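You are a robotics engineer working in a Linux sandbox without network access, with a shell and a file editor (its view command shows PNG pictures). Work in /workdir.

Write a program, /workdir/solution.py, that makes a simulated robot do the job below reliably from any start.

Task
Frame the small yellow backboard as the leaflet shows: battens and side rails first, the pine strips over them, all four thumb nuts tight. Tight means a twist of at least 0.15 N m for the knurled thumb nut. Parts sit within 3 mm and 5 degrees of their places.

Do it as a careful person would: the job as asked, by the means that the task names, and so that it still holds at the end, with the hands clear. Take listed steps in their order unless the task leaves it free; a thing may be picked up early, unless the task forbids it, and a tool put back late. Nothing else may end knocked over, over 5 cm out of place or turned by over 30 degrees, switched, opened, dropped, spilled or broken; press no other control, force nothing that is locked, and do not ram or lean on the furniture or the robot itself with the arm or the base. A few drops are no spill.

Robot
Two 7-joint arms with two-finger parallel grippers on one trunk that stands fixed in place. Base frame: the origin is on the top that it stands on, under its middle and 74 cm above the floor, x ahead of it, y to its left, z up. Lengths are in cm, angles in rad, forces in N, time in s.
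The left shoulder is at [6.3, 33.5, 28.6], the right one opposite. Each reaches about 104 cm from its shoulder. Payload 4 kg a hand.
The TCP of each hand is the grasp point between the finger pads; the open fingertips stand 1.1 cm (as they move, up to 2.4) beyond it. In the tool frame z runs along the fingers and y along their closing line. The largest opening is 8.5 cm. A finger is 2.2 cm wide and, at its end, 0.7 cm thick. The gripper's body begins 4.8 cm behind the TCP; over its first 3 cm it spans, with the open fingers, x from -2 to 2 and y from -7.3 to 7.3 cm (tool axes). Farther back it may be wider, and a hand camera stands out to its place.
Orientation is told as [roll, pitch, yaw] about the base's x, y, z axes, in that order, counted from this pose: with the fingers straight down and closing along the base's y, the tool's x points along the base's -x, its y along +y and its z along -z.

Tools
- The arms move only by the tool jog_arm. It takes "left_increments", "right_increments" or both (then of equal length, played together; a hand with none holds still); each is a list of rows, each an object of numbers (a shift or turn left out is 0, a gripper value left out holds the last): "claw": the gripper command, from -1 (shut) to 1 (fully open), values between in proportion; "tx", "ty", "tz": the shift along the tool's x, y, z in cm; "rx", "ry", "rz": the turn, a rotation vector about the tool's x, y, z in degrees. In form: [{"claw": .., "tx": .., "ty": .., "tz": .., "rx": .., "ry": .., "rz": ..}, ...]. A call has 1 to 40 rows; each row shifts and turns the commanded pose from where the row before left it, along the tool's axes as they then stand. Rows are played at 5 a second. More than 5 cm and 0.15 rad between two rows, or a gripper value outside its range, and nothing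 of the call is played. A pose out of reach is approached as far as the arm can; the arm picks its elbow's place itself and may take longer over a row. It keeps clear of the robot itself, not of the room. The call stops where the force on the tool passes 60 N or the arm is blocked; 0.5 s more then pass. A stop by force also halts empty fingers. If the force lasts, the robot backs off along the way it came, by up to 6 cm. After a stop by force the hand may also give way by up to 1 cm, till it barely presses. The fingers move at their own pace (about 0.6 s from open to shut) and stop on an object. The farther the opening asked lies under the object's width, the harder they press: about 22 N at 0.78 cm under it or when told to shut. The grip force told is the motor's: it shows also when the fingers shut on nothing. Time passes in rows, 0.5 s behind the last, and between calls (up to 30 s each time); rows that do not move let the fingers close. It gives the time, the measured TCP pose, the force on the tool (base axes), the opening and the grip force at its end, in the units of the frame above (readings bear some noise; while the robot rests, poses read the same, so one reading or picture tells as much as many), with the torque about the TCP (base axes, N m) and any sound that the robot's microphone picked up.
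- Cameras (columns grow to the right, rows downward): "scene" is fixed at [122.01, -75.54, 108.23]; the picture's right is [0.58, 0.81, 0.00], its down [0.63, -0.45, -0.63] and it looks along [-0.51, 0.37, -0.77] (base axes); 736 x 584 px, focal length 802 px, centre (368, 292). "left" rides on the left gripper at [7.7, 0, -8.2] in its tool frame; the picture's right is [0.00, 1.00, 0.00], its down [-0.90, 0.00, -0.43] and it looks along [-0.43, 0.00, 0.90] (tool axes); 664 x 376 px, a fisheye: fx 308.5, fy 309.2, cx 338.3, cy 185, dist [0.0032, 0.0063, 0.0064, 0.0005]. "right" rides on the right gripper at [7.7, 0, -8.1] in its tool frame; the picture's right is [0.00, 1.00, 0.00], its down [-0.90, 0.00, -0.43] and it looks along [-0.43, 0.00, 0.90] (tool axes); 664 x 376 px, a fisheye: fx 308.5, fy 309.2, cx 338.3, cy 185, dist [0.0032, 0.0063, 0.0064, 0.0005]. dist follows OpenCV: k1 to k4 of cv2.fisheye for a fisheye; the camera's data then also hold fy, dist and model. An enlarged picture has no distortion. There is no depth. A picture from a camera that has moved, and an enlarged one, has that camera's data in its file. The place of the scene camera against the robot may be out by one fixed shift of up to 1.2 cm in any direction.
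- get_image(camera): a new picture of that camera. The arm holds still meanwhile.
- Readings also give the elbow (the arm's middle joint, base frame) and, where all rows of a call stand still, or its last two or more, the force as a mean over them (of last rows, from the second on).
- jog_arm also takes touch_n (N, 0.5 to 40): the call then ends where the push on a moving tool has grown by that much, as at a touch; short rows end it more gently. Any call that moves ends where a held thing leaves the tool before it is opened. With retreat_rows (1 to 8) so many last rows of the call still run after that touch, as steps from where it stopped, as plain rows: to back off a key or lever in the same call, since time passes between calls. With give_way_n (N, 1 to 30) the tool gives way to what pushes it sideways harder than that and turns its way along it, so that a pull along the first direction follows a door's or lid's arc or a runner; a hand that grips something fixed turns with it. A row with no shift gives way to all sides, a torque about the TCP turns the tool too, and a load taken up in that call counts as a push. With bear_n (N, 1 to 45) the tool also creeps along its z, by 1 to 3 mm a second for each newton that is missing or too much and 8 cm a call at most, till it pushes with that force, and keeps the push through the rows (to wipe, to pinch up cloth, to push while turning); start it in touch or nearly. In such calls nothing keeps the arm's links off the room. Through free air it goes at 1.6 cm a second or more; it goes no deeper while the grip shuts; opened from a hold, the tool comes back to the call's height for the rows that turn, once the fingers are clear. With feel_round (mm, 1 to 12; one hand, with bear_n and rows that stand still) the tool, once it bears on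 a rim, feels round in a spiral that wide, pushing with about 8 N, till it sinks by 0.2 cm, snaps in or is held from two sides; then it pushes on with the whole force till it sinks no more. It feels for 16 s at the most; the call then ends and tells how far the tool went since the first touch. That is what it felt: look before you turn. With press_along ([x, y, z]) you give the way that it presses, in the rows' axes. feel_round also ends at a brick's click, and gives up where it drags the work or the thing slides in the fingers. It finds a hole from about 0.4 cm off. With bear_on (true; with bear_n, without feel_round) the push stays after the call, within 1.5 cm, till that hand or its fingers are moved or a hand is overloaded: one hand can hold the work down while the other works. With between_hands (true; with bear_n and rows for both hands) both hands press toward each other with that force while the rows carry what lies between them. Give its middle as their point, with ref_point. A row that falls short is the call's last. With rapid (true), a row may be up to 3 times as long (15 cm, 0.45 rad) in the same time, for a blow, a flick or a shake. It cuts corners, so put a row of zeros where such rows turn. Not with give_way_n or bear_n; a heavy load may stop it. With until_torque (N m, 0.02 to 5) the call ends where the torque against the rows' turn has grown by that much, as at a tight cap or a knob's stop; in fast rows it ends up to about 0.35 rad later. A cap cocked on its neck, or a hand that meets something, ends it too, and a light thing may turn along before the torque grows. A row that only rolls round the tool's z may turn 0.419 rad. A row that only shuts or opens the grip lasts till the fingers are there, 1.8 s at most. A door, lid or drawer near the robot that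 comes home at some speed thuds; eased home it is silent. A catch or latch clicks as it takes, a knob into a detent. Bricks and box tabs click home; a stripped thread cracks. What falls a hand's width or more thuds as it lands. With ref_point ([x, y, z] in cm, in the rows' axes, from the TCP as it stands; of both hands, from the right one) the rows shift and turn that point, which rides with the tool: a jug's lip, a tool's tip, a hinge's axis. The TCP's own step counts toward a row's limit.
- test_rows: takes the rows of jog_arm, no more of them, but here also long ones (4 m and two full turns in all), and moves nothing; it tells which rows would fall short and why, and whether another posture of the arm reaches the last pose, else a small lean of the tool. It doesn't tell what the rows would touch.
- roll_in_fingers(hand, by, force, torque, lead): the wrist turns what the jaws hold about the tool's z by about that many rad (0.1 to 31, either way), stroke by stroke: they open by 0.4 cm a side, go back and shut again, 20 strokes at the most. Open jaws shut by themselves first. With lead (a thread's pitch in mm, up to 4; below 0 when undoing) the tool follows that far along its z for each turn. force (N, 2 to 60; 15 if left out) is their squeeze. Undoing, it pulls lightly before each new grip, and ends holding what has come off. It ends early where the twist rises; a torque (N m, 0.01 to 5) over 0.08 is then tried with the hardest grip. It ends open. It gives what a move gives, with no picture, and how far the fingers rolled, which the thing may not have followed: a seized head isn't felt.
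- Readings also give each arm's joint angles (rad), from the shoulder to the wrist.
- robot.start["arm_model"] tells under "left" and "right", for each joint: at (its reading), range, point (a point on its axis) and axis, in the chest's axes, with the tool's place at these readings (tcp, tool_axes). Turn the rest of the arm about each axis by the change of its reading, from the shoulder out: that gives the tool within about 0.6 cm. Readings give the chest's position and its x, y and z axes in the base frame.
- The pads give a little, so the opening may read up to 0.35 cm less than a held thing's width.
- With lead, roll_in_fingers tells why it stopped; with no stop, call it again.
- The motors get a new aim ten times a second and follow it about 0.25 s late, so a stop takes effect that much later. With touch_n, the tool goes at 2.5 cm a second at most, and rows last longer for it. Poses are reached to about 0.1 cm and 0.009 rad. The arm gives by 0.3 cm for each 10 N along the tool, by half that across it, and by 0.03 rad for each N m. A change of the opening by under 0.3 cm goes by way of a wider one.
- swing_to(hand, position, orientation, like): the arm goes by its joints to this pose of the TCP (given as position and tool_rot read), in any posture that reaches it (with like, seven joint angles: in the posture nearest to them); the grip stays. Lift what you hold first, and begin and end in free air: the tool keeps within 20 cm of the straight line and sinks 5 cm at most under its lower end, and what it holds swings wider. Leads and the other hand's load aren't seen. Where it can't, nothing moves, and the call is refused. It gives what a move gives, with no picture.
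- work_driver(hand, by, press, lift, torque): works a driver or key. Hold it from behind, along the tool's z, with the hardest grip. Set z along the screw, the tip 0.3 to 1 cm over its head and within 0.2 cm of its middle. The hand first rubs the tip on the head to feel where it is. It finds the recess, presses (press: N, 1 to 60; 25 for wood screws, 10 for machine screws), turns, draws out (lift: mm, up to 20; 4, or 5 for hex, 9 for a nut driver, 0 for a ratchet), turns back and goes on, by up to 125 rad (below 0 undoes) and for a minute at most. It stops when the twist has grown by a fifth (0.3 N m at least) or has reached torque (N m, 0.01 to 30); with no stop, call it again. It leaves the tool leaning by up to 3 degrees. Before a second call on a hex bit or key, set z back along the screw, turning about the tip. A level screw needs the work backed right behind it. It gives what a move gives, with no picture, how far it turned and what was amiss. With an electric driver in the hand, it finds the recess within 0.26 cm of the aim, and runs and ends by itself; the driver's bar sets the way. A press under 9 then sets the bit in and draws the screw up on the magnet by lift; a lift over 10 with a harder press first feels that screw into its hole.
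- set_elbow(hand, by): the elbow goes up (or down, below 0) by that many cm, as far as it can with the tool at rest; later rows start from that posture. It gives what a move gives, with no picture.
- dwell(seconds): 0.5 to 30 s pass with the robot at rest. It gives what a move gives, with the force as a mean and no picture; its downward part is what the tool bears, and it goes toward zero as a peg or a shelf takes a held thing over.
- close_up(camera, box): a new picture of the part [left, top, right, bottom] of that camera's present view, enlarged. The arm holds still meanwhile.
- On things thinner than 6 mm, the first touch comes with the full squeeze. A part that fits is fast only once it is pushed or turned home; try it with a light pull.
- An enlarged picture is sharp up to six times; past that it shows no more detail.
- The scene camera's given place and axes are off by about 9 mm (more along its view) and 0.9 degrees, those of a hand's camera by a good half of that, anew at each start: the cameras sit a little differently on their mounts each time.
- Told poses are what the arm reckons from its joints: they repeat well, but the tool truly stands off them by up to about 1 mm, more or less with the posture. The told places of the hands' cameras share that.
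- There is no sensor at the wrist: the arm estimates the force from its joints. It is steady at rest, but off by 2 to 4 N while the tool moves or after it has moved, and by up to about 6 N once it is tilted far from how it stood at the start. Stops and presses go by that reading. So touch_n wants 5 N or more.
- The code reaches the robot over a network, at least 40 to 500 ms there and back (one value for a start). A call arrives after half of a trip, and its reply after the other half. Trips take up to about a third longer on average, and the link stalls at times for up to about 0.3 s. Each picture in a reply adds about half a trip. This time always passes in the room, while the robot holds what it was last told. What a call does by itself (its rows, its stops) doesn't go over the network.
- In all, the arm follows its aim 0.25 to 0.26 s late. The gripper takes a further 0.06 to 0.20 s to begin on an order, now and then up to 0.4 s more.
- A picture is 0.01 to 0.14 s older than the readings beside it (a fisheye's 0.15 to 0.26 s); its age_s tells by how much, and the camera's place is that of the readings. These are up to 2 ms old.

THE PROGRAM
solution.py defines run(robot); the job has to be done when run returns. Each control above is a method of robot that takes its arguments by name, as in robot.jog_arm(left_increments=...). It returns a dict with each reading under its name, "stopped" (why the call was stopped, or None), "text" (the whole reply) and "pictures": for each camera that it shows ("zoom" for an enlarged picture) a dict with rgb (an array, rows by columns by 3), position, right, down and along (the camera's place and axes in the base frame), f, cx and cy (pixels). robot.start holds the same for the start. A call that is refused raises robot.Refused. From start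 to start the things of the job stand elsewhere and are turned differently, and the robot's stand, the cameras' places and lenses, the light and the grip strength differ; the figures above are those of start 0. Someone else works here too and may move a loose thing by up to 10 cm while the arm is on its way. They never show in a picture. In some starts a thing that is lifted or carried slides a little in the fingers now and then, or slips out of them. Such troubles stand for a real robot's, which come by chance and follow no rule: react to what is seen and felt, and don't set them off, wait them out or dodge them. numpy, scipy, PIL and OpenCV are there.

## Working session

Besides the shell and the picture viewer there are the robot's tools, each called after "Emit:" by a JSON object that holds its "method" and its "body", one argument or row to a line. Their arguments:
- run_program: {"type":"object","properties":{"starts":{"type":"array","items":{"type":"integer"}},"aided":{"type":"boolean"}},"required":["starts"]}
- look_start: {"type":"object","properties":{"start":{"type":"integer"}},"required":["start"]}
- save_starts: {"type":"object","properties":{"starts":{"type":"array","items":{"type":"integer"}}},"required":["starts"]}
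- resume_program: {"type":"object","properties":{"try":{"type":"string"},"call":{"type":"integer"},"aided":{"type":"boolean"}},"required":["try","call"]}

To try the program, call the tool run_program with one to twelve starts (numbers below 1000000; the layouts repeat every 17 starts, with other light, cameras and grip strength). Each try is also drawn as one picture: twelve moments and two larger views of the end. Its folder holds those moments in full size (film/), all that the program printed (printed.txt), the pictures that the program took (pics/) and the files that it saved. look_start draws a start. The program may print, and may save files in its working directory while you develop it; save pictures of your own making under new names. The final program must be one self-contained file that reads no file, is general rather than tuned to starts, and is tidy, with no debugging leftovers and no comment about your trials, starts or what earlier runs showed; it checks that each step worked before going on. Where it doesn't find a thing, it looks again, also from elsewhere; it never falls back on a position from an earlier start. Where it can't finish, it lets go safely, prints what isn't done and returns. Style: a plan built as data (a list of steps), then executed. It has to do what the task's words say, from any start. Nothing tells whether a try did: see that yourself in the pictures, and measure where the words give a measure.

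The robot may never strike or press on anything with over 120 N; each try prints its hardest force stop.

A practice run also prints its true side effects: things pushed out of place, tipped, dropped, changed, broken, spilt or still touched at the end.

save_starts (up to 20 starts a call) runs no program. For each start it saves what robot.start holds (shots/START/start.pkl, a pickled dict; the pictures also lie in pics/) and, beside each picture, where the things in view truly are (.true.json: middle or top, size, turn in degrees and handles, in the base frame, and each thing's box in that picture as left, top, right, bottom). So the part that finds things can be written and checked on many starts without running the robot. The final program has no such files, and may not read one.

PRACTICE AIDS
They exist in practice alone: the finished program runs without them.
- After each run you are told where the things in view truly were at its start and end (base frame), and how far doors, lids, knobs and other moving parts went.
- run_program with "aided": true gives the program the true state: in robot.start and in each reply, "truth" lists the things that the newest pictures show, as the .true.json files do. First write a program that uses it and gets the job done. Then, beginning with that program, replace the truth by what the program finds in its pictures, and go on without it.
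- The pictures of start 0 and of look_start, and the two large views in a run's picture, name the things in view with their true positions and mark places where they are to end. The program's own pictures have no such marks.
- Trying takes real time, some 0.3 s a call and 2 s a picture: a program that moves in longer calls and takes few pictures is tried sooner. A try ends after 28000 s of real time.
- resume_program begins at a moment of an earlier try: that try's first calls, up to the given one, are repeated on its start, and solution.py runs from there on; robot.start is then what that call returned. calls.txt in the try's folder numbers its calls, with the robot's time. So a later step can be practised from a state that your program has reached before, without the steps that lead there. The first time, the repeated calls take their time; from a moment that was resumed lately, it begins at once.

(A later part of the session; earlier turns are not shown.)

Emit:
{"method": "run_program", "body": {
  "starts": [17,19,20,21,22,24,26,28,29,30,31,32]
}}

```text
start 17: the program ran to its end; ended at 33 s after 23 calls; force stops 0; side effects: none; picture: runs/010_start17/film.png
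truly, at the start (base frame, cm): small yellow backboard middle [53.8, -12.8, 3.4], turned -3.0 degrees; yellow frame batten middle [33.0, -17.0, 1.8], turned 90.0 degrees; yellow frame batten middle [71.0, -17.0, 1.8], turned 90.0 degrees; brown side rail middle [28.2, -9.1, 1.8], turned 86.0 degrees; brown side rail middle [76.5, -17.0, 1.8], turned 90.0 degrees; short pine cover strip middle [22.0, -17.0, 1.5], turned 90.0 degrees; short pine cover strip middle [82.0, -17.0, 1.5], turned 90.0 degrees; long pine cover strip middle [17.0, -23.4, 1.5], turned -86.0 degrees; long pine cover strip middle [90.5, -25.4, 1.5], turned -71.0 degrees; knurled thumb nut middle [43.7, -28.3, 1.5], turned 144.0 degrees; knurled thumb nut middle [27.2, -30.5, 1.5], turned 174.0 degrees; knurled thumb nut middle [66.7, -27.6, 1.5], turned 20.0 degrees; knurled thumb nut middle [58.9, -35.2, 0.6], turned -44.0 degrees; picture frame leaflet middle [53.7, 13.7, 13.3], turned -5.0 degrees; frame work board middle [52.0, -17.0, 0.5], turned 0.0 degrees
truly, at the end (base frame, cm): small yellow backboard middle [53.8, -12.8, 3.4], turned -3.0 degrees; yellow frame batten middle [33.0, -17.0, 1.8], turned 90.0 degrees; yellow frame batten middle [71.0, -17.0, 1.8], turned 90.0 degrees; brown side rail middle [28.2, -9.1, 1.8], turned 86.0 degrees; brown side rail middle [76.5, -17.0, 1.8], turned 90.0 degrees; short pine cover strip middle [22.0, -17.0, 1.5], turned 90.0 degrees; short pine cover strip middle [82.0, -17.0, 1.5], turned 90.0 degrees; long pine cover strip middle [17.0, -23.4, 1.5], turned -86.0 degrees; long pine cover strip middle [90.5, -25.4, 1.5], turned -71.0 degrees; knurled thumb nut middle [43.7, -28.3, 1.5], turned 144.0 degrees; knurled thumb nut middle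 [27.2, -30.5, 1.5], turned 174.0 degrees; knurled thumb nut middle [66.7, -27.6, 1.5], turned 20.0 degrees; knurled thumb nut middle [58.9, -35.2, 0.6], turned -44.0 degrees; frame work board middle [52.0, -17.0, 0.5], turned 0.0 degrees; picture frame leaflet middle [53.7, 13.7, 13.3], turned -5.0 degrees

start 19: the program ran to its end; ended at 37 s after 23 calls; force stops 0; side effects: none; picture: runs/010_start19/film.png
truly, at the start (base frame, cm): small yellow backboard middle [52.0, -12.5, 3.4], turned 0.0 degrees; yellow frame batten middle [33.0, -17.0, 1.8], turned 90.0 degrees; yellow frame batten middle [71.0, -17.0, 1.8], turned 90.0 degrees; brown side rail middle [27.5, -17.0, 1.8], turned 90.0 degrees; brown side rail middle [76.2, -18.5, 1.8], turned 95.0 degrees; short pine cover strip middle [22.0, -17.0, 1.5], turned 90.0 degrees; short pine cover strip middle [82.0, -17.0, 1.5], turned 90.0 degrees; long pine cover strip middle [10.4, -15.2, 1.2], turned -89.0 degrees; long pine cover strip middle [92.4, -14.3, 1.4], turned -74.0 degrees; knurled thumb nut middle [39.1, -35.7, 0.6], turned 124.0 degrees; knurled thumb nut middle [32.4, -35.2, 0.6], turned -121.0 degrees; knurled thumb nut middle [67.3, -35.7, 0.6], turned 120.0 degrees; knurled thumb nut middle [61.3, -30.5, 1.5], turned 83.0 degrees; picture frame leaflet middle [58.5, 14.6, 13.3], turned 5.0 degrees; frame work board middle [52.0, -17.0, 0.5], turned 0.0 degrees
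truly, at the end (base frame, cm): small yellow backboard middle [52.0, -12.5, 3.4], turned 0.0 degrees; yellow frame batten middle [33.0, -17.0, 1.8], turned 90.0 degrees; yellow frame batten middle [71.0, -17.0, 1.8], turned 90.0 degrees; brown side rail middle [27.5, -17.0, 1.8], turned 90.0 degrees; brown side rail middle [76.2, -18.5, 1.8], turned 95.0 degrees; short pine cover strip middle [22.0, -17.0, 1.5], turned 90.0 degrees; short pine cover strip middle [82.0, -17.0, 1.5], turned 90.0 degrees; long pine cover strip middle [10.4, -15.2, 1.2], turned -89.0 degrees; long pine cover strip middle [92.4, -14.3, 1.4], turned -74.0 degrees; knurled thumb nut middle [39.1, -35.7, 0.6], turned 124.0 degrees; knurled thumb nut middle [32.4, -35.2, 0.6], turned -121.0 degrees; knurled thumb nut middle [67.3, -35.7, 0.6], turned 120.0 degrees; knurled thumb nut middle [61.3, -30.5, 1.5], turned 83.0 degrees; frame work board middle [52.0, -17.0, 0.5], turned 0.0 degrees; picture frame leaflet middle [58.5, 14.6, 13.3], turned 5.0 degrees

start 20: the program ran to its end; ended at 32 s after 23 calls; force stops 0; side effects: none; picture: runs/010_start20/film.png
truly, at the start (base frame, cm): small yellow backboard middle [52.0, -12.5, 3.4], turned 0.0 degrees; yellow frame batten middle [33.0, -17.0, 1.8], turned 90.0 degrees; yellow frame batten middle [71.0, -17.0, 1.8], turned 90.0 degrees; brown side rail middle [27.5, -17.0, 1.8], turned 90.0 degrees; brown side rail middle [76.5, -17.0, 1.8], turned 90.0 degrees; short pine cover strip middle [22.0, -17.0, 1.5], turned 90.0 degrees; short pine cover strip middle [82.0, -17.0, 1.5], turned 90.0 degrees; long pine cover strip middle [15.1, -13.0, 1.5], turned 92.0 degrees; long pine cover strip middle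 [88.5, -13.1, 1.5], turned -79.0 degrees; knurled thumb nut middle [41.6, -33.7, 1.1], turned -163.0 degrees; knurled thumb nut middle [43.8, -27.9, 1.5], turned 119.0 degrees; knurled thumb nut middle [71.1, -36.1, 0.6], turned -172.0 degrees; knurled thumb nut middle [61.8, -34.3, 1.2], turned 0.0 degrees; picture frame leaflet middle [44.5, 16.3, 13.3], turned -1.0 degrees; frame work board middle [52.0, -17.0, 0.5], turned 0.0 degrees
truly, at the end (base frame, cm): small yellow backboard middle [52.0, -12.5, 3.4], turned 0.0 degrees; yellow frame batten middle [33.0, -17.0, 1.8], turned 90.0 degrees; yellow frame batten middle [71.0, -17.0, 1.8], turned 90.0 degrees; brown side rail middle [27.5, -17.0, 1.8], turned 90.0 degrees; brown side rail middle [76.5, -17.0, 1.8], turned 90.0 degrees; short pine cover strip middle [22.0, -17.0, 1.5], turned 90.0 degrees; short pine cover strip middle [82.0, -17.0, 1.5], turned 90.0 degrees; long pine cover strip middle [15.1, -13.0, 1.5], turned 92.0 degrees; long pine cover strip middle [88.5, -13.1, 1.5], turned -79.0 degrees; knurled thumb nut middle [41.6, -33.7, 1.1], turned -163.0 degrees; knurled thumb nut middle [43.8, -27.9, 1.5], turned 119.0 degrees; knurled thumb nut middle [71.1, -36.1, 0.6], turned -172.0 degrees; knurled thumb nut middle [61.8, -34.3, 1.2], turned 0.0 degrees; frame work board middle [52.0, -17.0, 0.5], turned 0.0 degrees; picture frame leaflet middle [44.5, 16.3, 13.3], turned -1.0 degrees

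start 21: the program ran to its end; ended at 40 s after 23 calls; force stops 0; side effects: none; picture: runs/010_start21/film.png
truly, at the start (base frame, cm): small yellow backboard middle [52.0, -12.5, 3.4], turned 0.0 degrees; yellow frame batten middle [33.0, -17.0, 1.8], turned 90.0 degrees; yellow frame batten middle [71.0, -17.0, 1.8], turned 90.0 degrees; brown side rail middle [27.5, -17.0, 1.8], turned 90.0 degrees; brown side rail middle [76.5, -17.0, 1.8], turned 90.0 degrees; short pine cover strip middle [22.0, -17.0, 1.5], turned 90.0 degrees; short pine cover strip middle [82.3, -24.8, 1.5], turned 96.0 degrees; long pine cover strip middle [16.5, -17.0, 1.5], turned 90.0 degrees; long pine cover strip middle [97.2, -14.8, 1.2], turned 147.0 degrees; knurled thumb nut middle [41.4, -35.3, 0.6], turned -152.0 degrees; knurled thumb nut middle [49.4, -25.9, 1.5], turned -110.0 degrees; knurled thumb nut middle [61.3, -31.2, 1.5], turned 38.0 degrees; knurled thumb nut middle [66.2, -30.4, 1.5], turned -166.0 degrees; picture frame leaflet middle [44.1, 15.4, 13.3], turned 8.0 degrees; frame work board middle [52.0, -17.0, 0.5], turned 0.0 degrees
truly, at the end (base frame, cm): small yellow backboard middle [52.0, -12.5, 3.4], turned 0.0 degrees; yellow frame batten middle [33.0, -17.0, 1.8], turned 90.0 degrees; yellow frame batten middle [71.0, -17.0, 1.8], turned 90.0 degrees; brown side rail middle [27.5, -17.0, 1.8], turned 90.0 degrees; brown side rail middle [76.5, -17.0, 1.8], turned 90.0 degrees; short pine cover strip middle [22.0, -17.0, 1.5], turned 90.0 degrees; short pine cover strip middle [82.3, -24.8, 1.5], turned 96.0 degrees; long pine cover strip middle [16.5, -17.0, 1.5], turned 90.0 degrees; long pine cover strip middle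 [97.2, -14.8, 1.2], turned 147.0 degrees; knurled thumb nut middle [41.4, -35.3, 0.6], turned -152.0 degrees; knurled thumb nut middle [49.4, -25.9, 1.5], turned -110.0 degrees; knurled thumb nut middle [61.3, -31.2, 1.5], turned 38.0 degrees; knurled thumb nut middle [66.2, -30.4, 1.5], turned -166.0 degrees; frame work board middle [52.0, -17.0, 0.5], turned 0.0 degrees; picture frame leaflet middle [44.1, 15.4, 13.3], turned 8.0 degrees

start 22: the program ran to its end; ended at 37 s after 23 calls; force stops 0; side effects: none; picture: runs/010_start22/film.png
truly, at the start (base frame, cm): small yellow backboard middle [52.0, -12.5, 3.4], turned 0.0 degrees; yellow frame batten middle [33.0, -17.0, 1.8], turned 90.0 degrees; yellow frame batten middle [71.0, -17.0, 1.8], turned 90.0 degrees; brown side rail middle [27.5, -17.0, 1.8], turned 90.0 degrees; brown side rail middle [76.5, -17.0, 1.8], turned 90.0 degrees; short pine cover strip middle [22.0, -17.0, 1.5], turned 90.0 degrees; short pine cover strip middle [83.5, -9.9, 1.5], turned 71.0 degrees; long pine cover strip middle [10.7, -14.9, 1.2], turned -84.0 degrees; long pine cover strip middle [90.8, -11.9, 1.5], turned -91.0 degrees; knurled thumb nut middle [52.9, -36.0, 0.6], turned -16.0 degrees; knurled thumb nut middle [28.7, -31.9, 1.5], turned -52.0 degrees; knurled thumb nut middle [55.5, -28.2, 1.5], turned 0.0 degrees; knurled thumb nut middle [62.3, -31.9, 1.5], turned -62.0 degrees; picture frame leaflet middle [55.0, 13.8, 13.3], turned -3.0 degrees; frame work board middle [52.0, -17.0, 0.5], turned 0.0 degrees
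truly, at the end (base frame, cm): small yellow backboard middle [52.0, -12.5, 3.4], turned 0.0 degrees; yellow frame batten middle [33.0, -17.0, 1.8], turned 90.0 degrees; yellow frame batten middle [71.0, -17.0, 1.8], turned 90.0 degrees; brown side rail middle [27.5, -17.0, 1.8], turned 90.0 degrees; brown side rail middle [76.5, -17.0, 1.8], turned 90.0 degrees; short pine cover strip middle [22.0, -17.0, 1.5], turned 90.0 degrees; short pine cover strip middle [83.5, -9.9, 1.5], turned 71.0 degrees; long pine cover strip middle [10.7, -14.9, 1.2], turned -84.0 degrees; long pine cover strip middle [90.8, -11.9, 1.5], turned -91.0 degrees; knurled thumb nut middle [52.9, -36.0, 0.6], turned -16.0 degrees; knurled thumb nut middle [28.7, -31.9, 1.5], turned -52.0 degrees; knurled thumb nut middle [55.5, -28.2, 1.5], turned 0.0 degrees; knurled thumb nut middle [62.3, -31.9, 1.5], turned -62.0 degrees; frame work board middle [52.0, -17.0, 0.5], turned 0.0 degrees; picture frame leaflet middle [55.0, 13.8, 13.3], turned -3.0 degrees

start 24: the program ran to its end; ended at 33 s after 23 calls; force stops 0; side effects: none; picture: runs/010_start24/film.png
truly, at the start (base frame, cm): small yellow backboard middle [52.0, -12.5, 3.4], turned 0.0 degrees; yellow frame batten middle [33.0, -17.0, 1.8], turned 90.0 degrees; yellow frame batten middle [71.0, -17.0, 1.8], turned 90.0 degrees; brown side rail middle [27.5, -17.0, 1.8], turned 90.0 degrees; brown side rail middle [76.5, -17.0, 1.8], turned 90.0 degrees; short pine cover strip middle [22.0, -17.0, 1.5], turned 90.0 degrees; short pine cover strip middle [83.3, -22.7, 1.5], turned 89.0 degrees; long pine cover strip middle [8.8, -13.1, 0.6], turned 85.0 degrees; long pine cover strip middle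 [92.5, -13.8, 1.4], turned 76.0 degrees; knurled thumb nut middle [46.7, -33.7, 1.1], turned -173.0 degrees; knurled thumb nut middle [41.8, -34.2, 1.2], turned -175.0 degrees; knurled thumb nut middle [67.6, -35.5, 0.6], turned -90.0 degrees; knurled thumb nut middle [62.5, -32.0, 1.5], turned -55.0 degrees; picture frame leaflet middle [57.4, 15.8, 13.3], turned -11.0 degrees; frame work board middle [52.0, -17.0, 0.5], turned 0.0 degrees
truly, at the end (base frame, cm): small yellow backboard middle [52.0, -12.5, 3.4], turned 0.0 degrees; yellow frame batten middle [33.0, -17.0, 1.8], turned 90.0 degrees; yellow frame batten middle [71.0, -17.0, 1.8], turned 90.0 degrees; brown side rail middle [27.5, -17.0, 1.8], turned 90.0 degrees; brown side rail middle [76.5, -17.0, 1.8], turned 90.0 degrees; short pine cover strip middle [22.0, -17.0, 1.5], turned 90.0 degrees; short pine cover strip middle [83.3, -22.7, 1.5], turned 89.0 degrees; long pine cover strip middle [8.8, -13.1, 0.6], turned 85.0 degrees; long pine cover strip middle [92.5, -13.8, 1.4], turned 76.0 degrees; knurled thumb nut middle [46.7, -33.7, 1.1], turned -173.0 degrees; knurled thumb nut middle [41.8, -34.2, 1.2], turned -175.0 degrees; knurled thumb nut middle [67.6, -35.5, 0.6], turned -90.0 degrees; knurled thumb nut middle [62.5, -32.0, 1.5], turned -55.0 degrees; frame work board middle [52.0, -17.0, 0.5], turned 0.0 degrees; picture frame leaflet middle [57.4, 15.8, 13.3], turned -11.0 degrees

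start 26: the program ran to its end; ended at 30 s after 23 calls; force stops 0; side effects: none; picture: runs/010_start26/film.png
truly, at the start (base frame, cm): small yellow backboard middle [52.0, -12.5, 3.4], turned 0.0 degrees; yellow frame batten middle [33.0, -17.0, 1.8], turned 90.0 degrees; yellow frame batten middle [71.0, -17.0, 1.8], turned 90.0 degrees; brown side rail middle [27.5, -17.0, 1.8], turned 90.0 degrees; brown side rail middle [76.8, -23.1, 1.8], turned -100.0 degrees; short pine cover strip middle [22.0, -17.0, 1.5], turned 90.0 degrees; short pine cover strip middle [82.0, -17.0, 1.5], turned 90.0 degrees; long pine cover strip middle [11.3, -14.9, 1.3], turned -100.0 degrees; long pine cover strip middle [93.0, -25.2, 1.4], turned 51.0 degrees; knurled thumb nut middle [46.7, -34.2, 1.2], turned -176.0 degrees; knurled thumb nut middle [27.7, -29.0, 1.5], turned -117.0 degrees; knurled thumb nut middle [70.9, -36.2, 0.6], turned 175.0 degrees; knurled thumb nut middle [62.9, -33.7, 1.1], turned 101.0 degrees; picture frame leaflet middle [44.9, 13.1, 13.3], turned 1.0 degrees; frame work board middle [52.0, -17.0, 0.5], turned 0.0 degrees
truly, at the end (base frame, cm): small yellow backboard middle [52.0, -12.5, 3.4], turned 0.0 degrees; yellow frame batten middle [33.0, -17.0, 1.8], turned 90.0 degrees; yellow frame batten middle [71.0, -17.0, 1.8], turned 90.0 degrees; brown side rail middle [27.5, -17.0, 1.8], turned 90.0 degrees; brown side rail middle [76.8, -23.1, 1.8], turned -100.0 degrees; short pine cover strip middle [22.0, -17.0, 1.5], turned 90.0 degrees; short pine cover strip middle [82.0, -17.0, 1.5], turned 90.0 degrees; long pine cover strip middle [11.3, -14.9, 1.3], turned -100.0 degrees; long pine cover strip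 middle [93.0, -25.2, 1.4], turned 51.0 degrees; knurled thumb nut middle [46.7, -34.2, 1.2], turned -176.0 degrees; knurled thumb nut middle [27.7, -29.0, 1.5], turned -117.0 degrees; knurled thumb nut middle [70.9, -36.2, 0.6], turned 175.0 degrees; knurled thumb nut middle [62.9, -33.7, 1.1], turned 101.0 degrees; frame work board middle [52.0, -17.0, 0.5], turned 0.0 degrees; picture frame leaflet middle [44.9, 13.1, 13.3], turned 1.0 degrees

start 28: the program ran to its end; ended at 29 s after 23 calls; force stops 0; side effects: none; picture: runs/010_start28/film.png
truly, at the start (base frame, cm): small yellow backboard middle [52.1, -14.8, 3.4], turned -179.0 degrees; yellow frame batten middle [33.0, -17.0, 1.8], turned 90.0 degrees; yellow frame batten middle [71.0, -17.0, 1.8], turned 90.0 degrees; brown side rail middle [27.5, -17.0, 1.8], turned 90.0 degrees; brown side rail middle [76.5, -17.0, 1.8], turned 90.0 degrees; short pine cover strip middle [22.0, -17.0, 1.5], turned 90.0 degrees; short pine cover strip middle [85.6, -21.6, 1.5], turned 93.0 degrees; long pine cover strip middle [16.5, -17.0, 1.5], turned 90.0 degrees; long pine cover strip middle [90.5, -16.1, 1.5], turned -89.0 degrees; knurled thumb nut middle [11.3, -18.0, 1.1], turned 180.0 degrees; knurled thumb nut middle [46.9, -35.8, 0.6], turned 70.0 degrees; knurled thumb nut middle [56.6, -36.2, 0.6], turned 90.0 degrees; knurled thumb nut middle [63.7, -31.4, 1.5], turned -3.0 degrees; picture frame leaflet middle [50.5, 16.3, 13.3], turned -2.0 degrees; frame work board middle [52.0, -17.0, 0.5], turned 0.0 degrees
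truly, at the end (base frame, cm): small yellow backboard middle [52.1, -14.8, 3.4], turned -179.0 degrees; yellow frame batten middle [33.0, -17.0, 1.8], turned 90.0 degrees; yellow frame batten middle [71.0, -17.0, 1.8], turned 90.0 degrees; brown side rail middle [27.5, -17.0, 1.8], turned 90.0 degrees; brown side rail middle [76.5, -17.0, 1.8], turned 90.0 degrees; short pine cover strip middle [22.0, -17.0, 1.5], turned 90.0 degrees; short pine cover strip middle [85.6, -21.6, 1.5], turned 93.0 degrees; long pine cover strip middle [16.5, -17.0, 1.5], turned 90.0 degrees; long pine cover strip middle [90.5, -16.1, 1.5], turned -89.0 degrees; knurled thumb nut middle [11.3, -18.0, 1.1], turned 180.0 degrees; knurled thumb nut middle [46.9, -35.8, 0.6], turned 70.0 degrees; knurled thumb nut middle [56.6, -36.2, 0.6], turned 90.0 degrees; knurled thumb nut middle [63.7, -31.4, 1.5], turned -3.0 degrees; frame work board middle [52.0, -17.0, 0.5], turned 0.0 degrees; picture frame leaflet middle [50.5, 16.3, 13.3], turned -2.0 degrees

start 29: the program ran to its end; ended at 38 s after 23 calls; force stops 0; side effects: none; picture: runs/010_start29/film.png
truly, at the start (base frame, cm): small yellow backboard middle [55.7, -14.1, 3.4], turned -92.0 degrees; yellow frame batten middle [33.0, -17.0, 1.8], turned 90.0 degrees; yellow frame batten middle [71.0, -17.0, 1.8], turned 90.0 degrees; brown side rail middle [27.5, -17.0, 1.8], turned 90.0 degrees; brown side rail middle [76.5, -17.0, 1.8], turned 90.0 degrees; short pine cover strip middle [21.6, -7.0, 1.5], turned 93.0 degrees; short pine cover strip middle [82.0, -17.0, 1.5], turned 90.0 degrees; long pine cover strip middle [16.5, -17.0, 1.5], turned 90.0 degrees; long pine cover strip middle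 [90.4, -18.7, 1.5], turned 76.0 degrees; knurled thumb nut middle [12.1, -18.0, 1.5], turned 92.0 degrees; knurled thumb nut middle [39.8, -35.6, 0.6], turned 179.0 degrees; knurled thumb nut middle [66.2, -34.4, 0.6], turned 166.0 degrees; knurled thumb nut middle [61.9, -31.2, 1.5], turned -179.0 degrees; picture frame leaflet middle [54.5, 16.7, 13.3], turned 14.0 degrees; frame work board middle [52.0, -17.0, 0.5], turned 0.0 degrees
truly, at the end (base frame, cm): small yellow backboard middle [55.7, -14.1, 3.4], turned -92.0 degrees; yellow frame batten middle [33.0, -17.0, 1.8], turned 90.0 degrees; yellow frame batten middle [71.0, -17.0, 1.8], turned 90.0 degrees; brown side rail middle [27.5, -17.0, 1.8], turned 90.0 degrees; brown side rail middle [76.5, -17.0, 1.8], turned 90.0 degrees; short pine cover strip middle [21.6, -7.0, 1.5], turned 93.0 degrees; short pine cover strip middle [82.0, -17.0, 1.5], turned 90.0 degrees; long pine cover strip middle [16.5, -17.0, 1.5], turned 90.0 degrees; long pine cover strip middle [90.4, -18.7, 1.5], turned 76.0 degrees; knurled thumb nut middle [12.1, -18.0, 1.5], turned 92.0 degrees; knurled thumb nut middle [39.8, -35.6, 0.6], turned 179.0 degrees; knurled thumb nut middle [66.2, -34.4, 0.6], turned 166.0 degrees; knurled thumb nut middle [61.9, -31.2, 1.5], turned -179.0 degrees; frame work board middle [52.0, -17.0, 0.5], turned 0.0 degrees; picture frame leaflet middle [54.5, 16.7, 13.3], turned 14.0 degrees

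start 30: the program ran to its end; ended at 29 s after 23 calls; force stops 0; side effects: none; picture: runs/010_start30/film.png
truly, at the start (base frame, cm): small yellow backboard middle [52.0, -12.5, 3.4], turned 0.0 degrees; yellow frame batten middle [33.0, -17.0, 1.8], turned 90.0 degrees; yellow frame batten middle [70.4, -35.2, 0.9], turned 178.0 degrees; brown side rail middle [27.5, -17.0, 1.8], turned 90.0 degrees; brown side rail middle [74.8, -10.1, 1.8], turned 93.0 degrees; short pine cover strip middle [22.0, -17.0, 1.5], turned 90.0 degrees; short pine cover strip middle [81.4, -8.9, 1.5], turned -102.0 degrees; long pine cover strip middle [7.6, -17.7, 1.3], turned 175.0 degrees; long pine cover strip middle [87.5, -17.0, 1.5], turned 90.0 degrees; knurled thumb nut middle [22.2, -29.8, 1.5], turned -110.0 degrees; knurled thumb nut middle [44.5, -32.1, 1.5], turned -5.0 degrees; knurled thumb nut middle [68.5, -29.5, 1.5], turned -87.0 degrees; knurled thumb nut middle [73.6, -21.0, 1.5], turned 74.0 degrees; picture frame leaflet middle [42.2, 14.3, 13.3], turned -3.0 degrees; frame work board middle [52.0, -17.0, 0.5], turned 0.0 degrees
truly, at the end (base frame, cm): small yellow backboard middle [52.0, -12.5, 3.4], turned 0.0 degrees; yellow frame batten middle [33.0, -17.0, 1.8], turned 90.0 degrees; yellow frame batten middle [70.4, -35.2, 0.9], turned 178.0 degrees; brown side rail middle [27.5, -17.0, 1.8], turned 90.0 degrees; brown side rail middle [74.8, -10.1, 1.8], turned 93.0 degrees; short pine cover strip middle [22.0, -17.0, 1.5], turned 90.0 degrees; short pine cover strip middle [81.4, -8.9, 1.5], turned -102.0 degrees; long pine cover strip middle [7.6, -17.7, 1.3], turned 175.0 degrees; long pine cover strip middle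 [87.5, -17.0, 1.5], turned 90.0 degrees; knurled thumb nut middle [22.2, -29.8, 1.5], turned -110.0 degrees; knurled thumb nut middle [44.5, -32.1, 1.5], turned -5.0 degrees; knurled thumb nut middle [68.5, -29.5, 1.5], turned -87.0 degrees; knurled thumb nut middle [73.6, -21.0, 1.5], turned 74.0 degrees; frame work board middle [52.0, -17.0, 0.5], turned 0.0 degrees; picture frame leaflet middle [42.2, 14.3, 13.3], turned -3.0 degrees

start 31: the program ran to its end; ended at 30 s after 23 calls; force stops 0; side effects: none; picture: runs/010_start31/film.png
truly, at the start (base frame, cm): small yellow backboard middle [53.5, -13.1, 3.4], turned 0.0 degrees; yellow frame batten middle [34.5, -17.5, 1.8], turned 90.0 degrees; yellow frame batten middle [72.5, -17.7, 1.8], turned 90.0 degrees; brown side rail middle [29.0, -17.5, 1.8], turned 90.0 degrees; brown side rail middle [78.0, -17.7, 1.8], turned 90.0 degrees; short pine cover strip middle [23.5, -17.5, 1.5], turned 90.0 degrees; short pine cover strip middle [83.1, -23.6, 1.5], turned -88.0 degrees; long pine cover strip middle [18.0, -17.5, 1.5], turned 90.0 degrees; long pine cover strip middle [89.0, -17.7, 1.5], turned 90.0 degrees; knurled thumb nut middle [24.0, -31.1, 1.5], turned 167.0 degrees; knurled thumb nut middle [52.2, -31.5, 1.5], turned 23.0 degrees; knurled thumb nut middle [63.6, -34.5, 0.8], turned -64.0 degrees; knurled thumb nut middle [67.0, -28.8, 1.5], turned 109.0 degrees; picture frame leaflet middle [60.9, 14.6, 13.3], turned -7.0 degrees; frame work board middle [53.5, -17.6, 0.5], turned 0.0 degrees
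truly, at the end (base frame, cm): small yellow backboard middle [53.5, -13.1, 3.4], turned 0.0 degrees; yellow frame batten middle [34.5, -17.5, 1.8], turned 90.0 degrees; yellow frame batten middle [72.5, -17.7, 1.8], turned 90.0 degrees; brown side rail middle [29.0, -17.5, 1.8], turned 90.0 degrees; brown side rail middle [78.0, -17.7, 1.8], turned 90.0 degrees; short pine cover strip middle [23.5, -17.5, 1.5], turned 90.0 degrees; short pine cover strip middle [83.1, -23.6, 1.5], turned -88.0 degrees; long pine cover strip middle [18.0, -17.5, 1.5], turned 90.0 degrees; long pine cover strip middle [89.0, -17.7, 1.5], turned 90.0 degrees; knurled thumb nut middle [24.0, -31.1, 1.5], turned 167.0 degrees; knurled thumb nut middle [52.2, -31.5, 1.5], turned 23.0 degrees; knurled thumb nut middle [63.6, -34.5, 0.8], turned -64.0 degrees; knurled thumb nut middle [67.0, -28.8, 1.5], turned 109.0 degrees; frame work board middle [53.5, -17.6, 0.5], turned 0.0 degrees; picture frame leaflet middle [60.9, 14.6, 13.3], turned -7.0 degrees

start 32: the program ran to its end; ended at 31 s after 23 calls; force stops 0; side effects: none; picture: runs/010_start32/film.png
truly, at the start (base frame, cm): small yellow backboard middle [52.9, -12.5, 3.4], turned 2.0 degrees; yellow frame batten middle [34.0, -17.6, 1.8], turned 92.0 degrees; yellow frame batten middle [72.0, -16.5, 1.8], turned 92.0 degrees; brown side rail middle [28.5, -17.7, 1.8], turned 92.0 degrees; brown side rail middle [77.5, -16.3, 1.8], turned 92.0 degrees; short pine cover strip middle [23.0, -17.9, 1.5], turned 92.0 degrees; short pine cover strip middle [95.9, -13.1, 1.1], turned -70.0 degrees; long pine cover strip middle [17.1, -22.8, 1.5], turned 90.0 degrees; long pine cover strip middle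 [87.7, -10.2, 1.5], turned 97.0 degrees; knurled thumb nut middle [46.3, -26.2, 1.5], turned 1.0 degrees; knurled thumb nut middle [39.6, -34.4, 0.8], turned 74.0 degrees; knurled thumb nut middle [54.3, -28.3, 1.5], turned 176.0 degrees; knurled thumb nut middle [62.8, -31.6, 1.5], turned -82.0 degrees; picture frame leaflet middle [60.8, 12.7, 13.3], turned 0.0 degrees; frame work board middle [53.0, -17.0, 0.5], turned 2.0 degrees
truly, at the end (base frame, cm): small yellow backboard middle [52.9, -12.5, 3.4], turned 2.0 degrees; yellow frame batten middle [34.0, -17.6, 1.8], turned 92.0 degrees; yellow frame batten middle [72.0, -16.5, 1.8], turned 92.0 degrees; brown side rail middle [28.5, -17.7, 1.8], turned 92.0 degrees; brown side rail middle [77.5, -16.3, 1.8], turned 92.0 degrees; short pine cover strip middle [23.0, -17.9, 1.5], turned 92.0 degrees; short pine cover strip middle [95.9, -13.1, 1.1], turned -70.0 degrees; long pine cover strip middle [17.1, -22.8, 1.5], turned 90.0 degrees; long pine cover strip middle [87.7, -10.2, 1.5], turned 97.0 degrees; knurled thumb nut middle [46.3, -26.2, 1.5], turned 1.0 degrees; knurled thumb nut middle [39.6, -34.4, 0.8], turned 74.0 degrees; knurled thumb nut middle [54.3, -28.3, 1.5], turned 176.0 degrees; knurled thumb nut middle [62.8, -31.6, 1.5], turned -82.0 degrees; frame work board middle [53.0, -17.0, 0.5], turned 2.0 degrees; picture frame leaflet middle [60.8, 12.7, 13.3], turned 0.0 degrees
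```

```bash
cd /workdir; grep -h wall runs/010_*/out.txt | awk '{printf "%d ", $2-1798052000}'; echo; grep -h STOP runs/010_*/out.txt; tail -7 runs/010_start17/out.txt | cut -c1-200
```

```text
240 289 270 324 243 289 300 354 303 352 271 321 303 348 241 286 239 292 269 314 272 319 304 349 
move right [ 52.  -17.7  29.8] err [-0.02 -0.06  0.03] [-0.06 -0.29  0.39] q [0.019, 0.476, -0.494, 1.325, 0.225, 1.393, 1.073] F [-0.2, 2.2, -0.9] open 8.51 t 25.0 real 2.5
 [52.01, -17.76, 29.8] [0.0, 0.0, -1.568] F [-0.2, 2.3, -0.3] M [-0.27, -0.01, -0.04] open 8.51 0.1 t 25.9 real 1.5
fast [52.03, -17.67, 29.78] [-0.003, -0.002, 1.36] F [-1.9, 1.6, -1.9] M [-0.24, -0.29, 0.0] open 8.51 0.1 t 30.1 real 3.6
[1.033, 0.747, 1.449, 1.365, -0.745, 1.635, -1.473]
fast [51.99, -17.77, 29.78] [0.005, 0.0, -1.565] F [0.3, 3.7, -0.5] M [-0.46, 0.09, 0.08] open 8.51 0.1 t 33.2 real 3.9
[-0.262, 0.653, -1.103, 1.314, 0.578, 1.504, 0.791]
wall 1798052289.9312365
```

```bash
cd /workdir; ls; ls dev runs; cat dev/lib0.py; cat solution.py | tail -50
```

```text
dev
pics
runs
shots
solution.py
start0
dev:
dims.py
lib0.py
m0.png
m1.png
m2.png
mont.py

runs:
002_start6
003_start1
004_start1
005_start1
006_start1
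007_start1
008_start1
009_start11
009_start15
009_start2
010_start17
010_start19
010_start20
010_start21
010_start22
010_start24
010_start26
010_start28
010_start29
010_start30
010_start31
010_start32
import numpy as np, pickle, time, cv2
from scipy.spatial.transform import Rotation as Rot
R0=np.diag([-1.,1,-1])
OUT=open('out.txt','w')
def P(*a): print(*a,file=OUT,flush=True)
def pose(r,h):
    return np.array(r[h+'_position'],float), Rot.from_euler('xyz',r[h+'_tool_rot']).as_matrix()@R0
def Rz(d): return Rot.from_euler('z',d,degrees=True).as_matrix()
def Ry(d): return Rot.from_euler('y',d,degrees=True).as_matrix()
def Rx(d): return Rot.from_euler('x',d,degrees=True).as_matrix()
def rows(p0,Ra,p1,Rb,step=3.0,turn=0.12,claw=None):
    rv=Rot.from_matrix(Ra.T@Rb).as_rotvec(); d=np.array(p1)-p0
    n=int(max(1,np.ceil(np.linalg.norm(d)/step),np.ceil(np.linalg.norm(rv)/turn)))
    out=[];R=Ra
    for i in range(n):
        t=R.T@d/n; w=np.degrees(rv/n)
        row=dict(tx=float(t[0]),ty=float(t[1]),tz=float(t[2]),rx=float(w[0]),ry=float(w[1]),rz=float(w[2]))
        if claw is not None: row['claw']=claw
        out.append(row); R=R@Rot.from_rotvec(rv/n).as_matrix()
    return out
def fish(pc):
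    pc=np.atleast_2d(pc); r=np.hypot(pc[:,0],pc[:,1])+1e-9; th=np.arctan2(r,pc[:,2])
    return np.c_[338.3+308.5*th*pc[:,0]/r,185+309.2*th*pc[:,1]/r]
CAMR=np.array([[0,1,0],[-.903,0,-.43],[-.43,0,.903]]); CAMP=np.array([7.7,0,-8.2])
class B:
    def __init__(s,robot): s.robot=robot; s.r=dict(robot.start); s.log=[]
    def call(s,name,**k):
        t=time.time(); r=getattr(s.robot,name)(**k); s.r.update({a:b for a,b in r.items()}); s.last=r; s.dt=time.time()-t
        if r.get('stopped'): P('STOPPED',name,r['stopped'])
        return r
    def show(s,h,tag=''):
        r=s.r; P(tag,r[h+'_position'],r[h+'_tool_rot'],'F',r[h+'_ft_force'],'M',r[h+'_moment'],'open',r[h+'_opening'],r[h+'_grasp_force'],'t',r['time_s'],'real %.1f'%s.dt)
    def extra(s):
        P('   |',' | '.join(l for l in s.last['text'].split('\n') if not l.startswith(('left_','right_','chest','time_s'))))
    def jog(s,h,rr,tag='',**k):
        r=s.call('jog_arm',**{h+'_increments':rr},**k); s.show(h,tag); return r
    def move(s,h,p,R,step=3.0,turn=0.12,claw=None,**k):
        p0,Ra=pose(s.r,h); rr=rows(p0,Ra,p,R,step,turn,claw)
        for i in range(0,len(rr),40):
            r=s.call('jog_arm',**{h+'_increments':rr[i:i+40]},**k)
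        p1,R1=pose(s.r,h)
        P('move',h,np.round(p,2),'err',np.round(p1-p,2),np.round(np.degrees(Rot.from_matrix(R1@R.T).as_rotvec()),2),'q',s.r[h+'_joint angles'],'F',s.r[h+'_ft_force'],'open',s.r[h+'_opening'],'t',s.r['time_s'],'real %.1f'%s.dt)
        return r
    def pic(s,cam,box=None,tag=''):
        r=s.call('get_image',camera=cam) if box is None else s.call('close_up',camera=cam,box=[float(b) for b in box])
        p=list(r['pictures'].values())[0]
        s.log.append(dict(cam=cam,tag=tag,box=box,pic=p,state={k:v for k,v in s.r.items() if k not in('pictures','text','arm_model')}))
        return p
    def look(s,cam,c,rad,tag=''):
        c=np.array(c,float)
        if cam=='scene':
            s.scene=getattr(s,'scene',None) or s.robot.start['pictures'].get('scene') or s.robot.get_image(camera='scene')['pictures']['scene']; p=s.scene
            q=np.array([p['right'],p['down'],p['along']])@(c-p['position']); u=p['cx']+p['f']*q[0]/q[2]; v=p['cy']+p['f']*q[1]/q[2]; r=p['f']*rad/q[2]
            return s.pic(cam,[max(0,u-r),max(0,v-r),min(736,u+r),min(584,v+r)],tag)
        p,R=pose(s.r,cam); q=CAMR@(R.T@(c-p)-CAMP); u,v=fish(q)[0]; r=309*np.arctan(rad/np.linalg.norm(q))
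        return s.pic(cam,[max(0,u-r),max(0,v-r),min(664,u+r),min(376,v+r)],tag)
    def save(s): pickle.dump(s.log,open('log.pkl','wb'))
        t=time.time(); r=getattr(s.robot,name)(**k); s.r.update({a:b for a,b in r.items()}); s.last=r; s.dt=time.time()-t
        if r.get('stopped'): P('STOPPED',name,r['stopped'])
        return r
    def show(s,h,tag=''):
        r=s.r; P(tag,r[h+'_position'],r[h+'_tool_rot'],'F',r[h+'_ft_force'],'M',r[h+'_moment'],'open',r[h+'_opening'],r[h+'_grasp_force'],'t',r['time_s'],'real %.1f'%s.dt)
    def extra(s):
        P('   |',' | '.join(l for l in s.last['text'].split('\n') if not l.startswith(('left_','right_','chest','time_s'))))
    def jog(s,h,rr,tag='',**k):
        r=s.call('jog_arm',**{h+'_increments':rr},**k); s.show(h,tag); return r
    def move(s,h,p,R,step=3.0,turn=0.12,claw=None,**k):
        p0,Ra=pose(s.r,h); rr=rows(p0,Ra,p,R,step,turn,claw)
        for i in range(0,len(rr),40):
            r=s.call('jog_arm',**{h+'_increments':rr[i:i+40]},**k)
        p1,R1=pose(s.r,h)
        P('move',h,np.round(p,2),'err',np.round(p1-p,2),np.round(np.degrees(Rot.from_matrix(R1@R.T).as_rotvec()),2),'q',s.r[h+'_joint angles'],'F',s.r[h+'_ft_force'],'open',s.r[h+'_opening'],'t',s.r['time_s'],'real %.1f'%s.dt)
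        return r
    def pic(s,cam,box=None,tag=''):
        r=s.call('get_image',camera=cam) if box is None else s.call('close_up',camera=cam,box=[float(b) for b in box])
        p=list(r['pictures'].values())[0]
        s.log.append(dict(cam=cam,tag=tag,box=box,pic=p,state={k:v for k,v in s.r.items() if k not in('pictures','text','arm_model')}))
        return p
    def look(s,cam,c,rad,tag=''):
        c=np.array(c,float)
        if cam=='scene':
            s.scene=getattr(s,'scene',None) or s.robot.start['pictures'].get('scene') or s.robot.get_image(camera='scene')['pictures']['scene']; p=s.scene
            q=np.array([p['right'],p['down'],p['along']])@(c-p['position']); u=p['cx']+p['f']*q[0]/q[2]; v=p['cy']+p['f']*q[1]/q[2]; r=p['f']*rad/q[2]
            return s.pic(cam,[max(0,u-r),max(0,v-r),min(736,u+r),min(584,v+r)],tag)
        p,R=pose(s.r,cam); q=CAMR@(R.T@(c-p)-CAMP); u,v=fish(q)[0]; r=309*np.arctan(rad/np.linalg.norm(q))
        return s.pic(cam,[max(0,u-r),max(0,v-r),min(664,u+r),min(376,v+r)],tag)
    def save(s): pickle.dump(s.log,open('log.pkl','wb'))
def run(robot):
    b=B(robot); h='right'; P('wall',time.time())
    p,R=pose(b.r,'left'); q,S=pose(b.r,h)
    b.call('jog_arm',left_increments=[dict(tz=-(40-p[2])/5)]*5,right_increments=[dict(tz=-(38-q[2])/5)]*5)
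    b.move('left',[32,14,42],R0,step=4)
    b.call('swing_to',hand=h,position=[52,-26,30],orientation=[0,0,float(np.pi/2)],like=[0.15,0.45,0,1.4,0,1.3,-1.7]); b.show(h,'swing'); P(b.r['right_joint angles'])
    def view(c,yaw,lean,box):
        R=Rz(yaw)@Ry(lean)@R0
        b.move(h,np.array(c)-R@CAMP,R,step=4,turn=.14); b.jog(h,[{}]); b.pic(h,box)
    mid=[338-150,0,338+150,260]
    view([52,-28,38],90,0,mid)
    view([34,-20,45],180,0,mid)
    view([58,-21,43],180,10,mid)
    view([85,-19,43],190,22,mid)
    view([52,-10,38],270,0,mid)
    for i in range(3):
        b.look('scene',[20+33*i,-18,1],21)
    b.jog(h,[dict(rz=24)]*8,'fast'); P(b.r['right_joint angles'])
    b.jog(h,[dict(rz=-24)]*8,'fast'); P(b.r['right_joint angles'])
    b.save(); P('wall',time.time())
```

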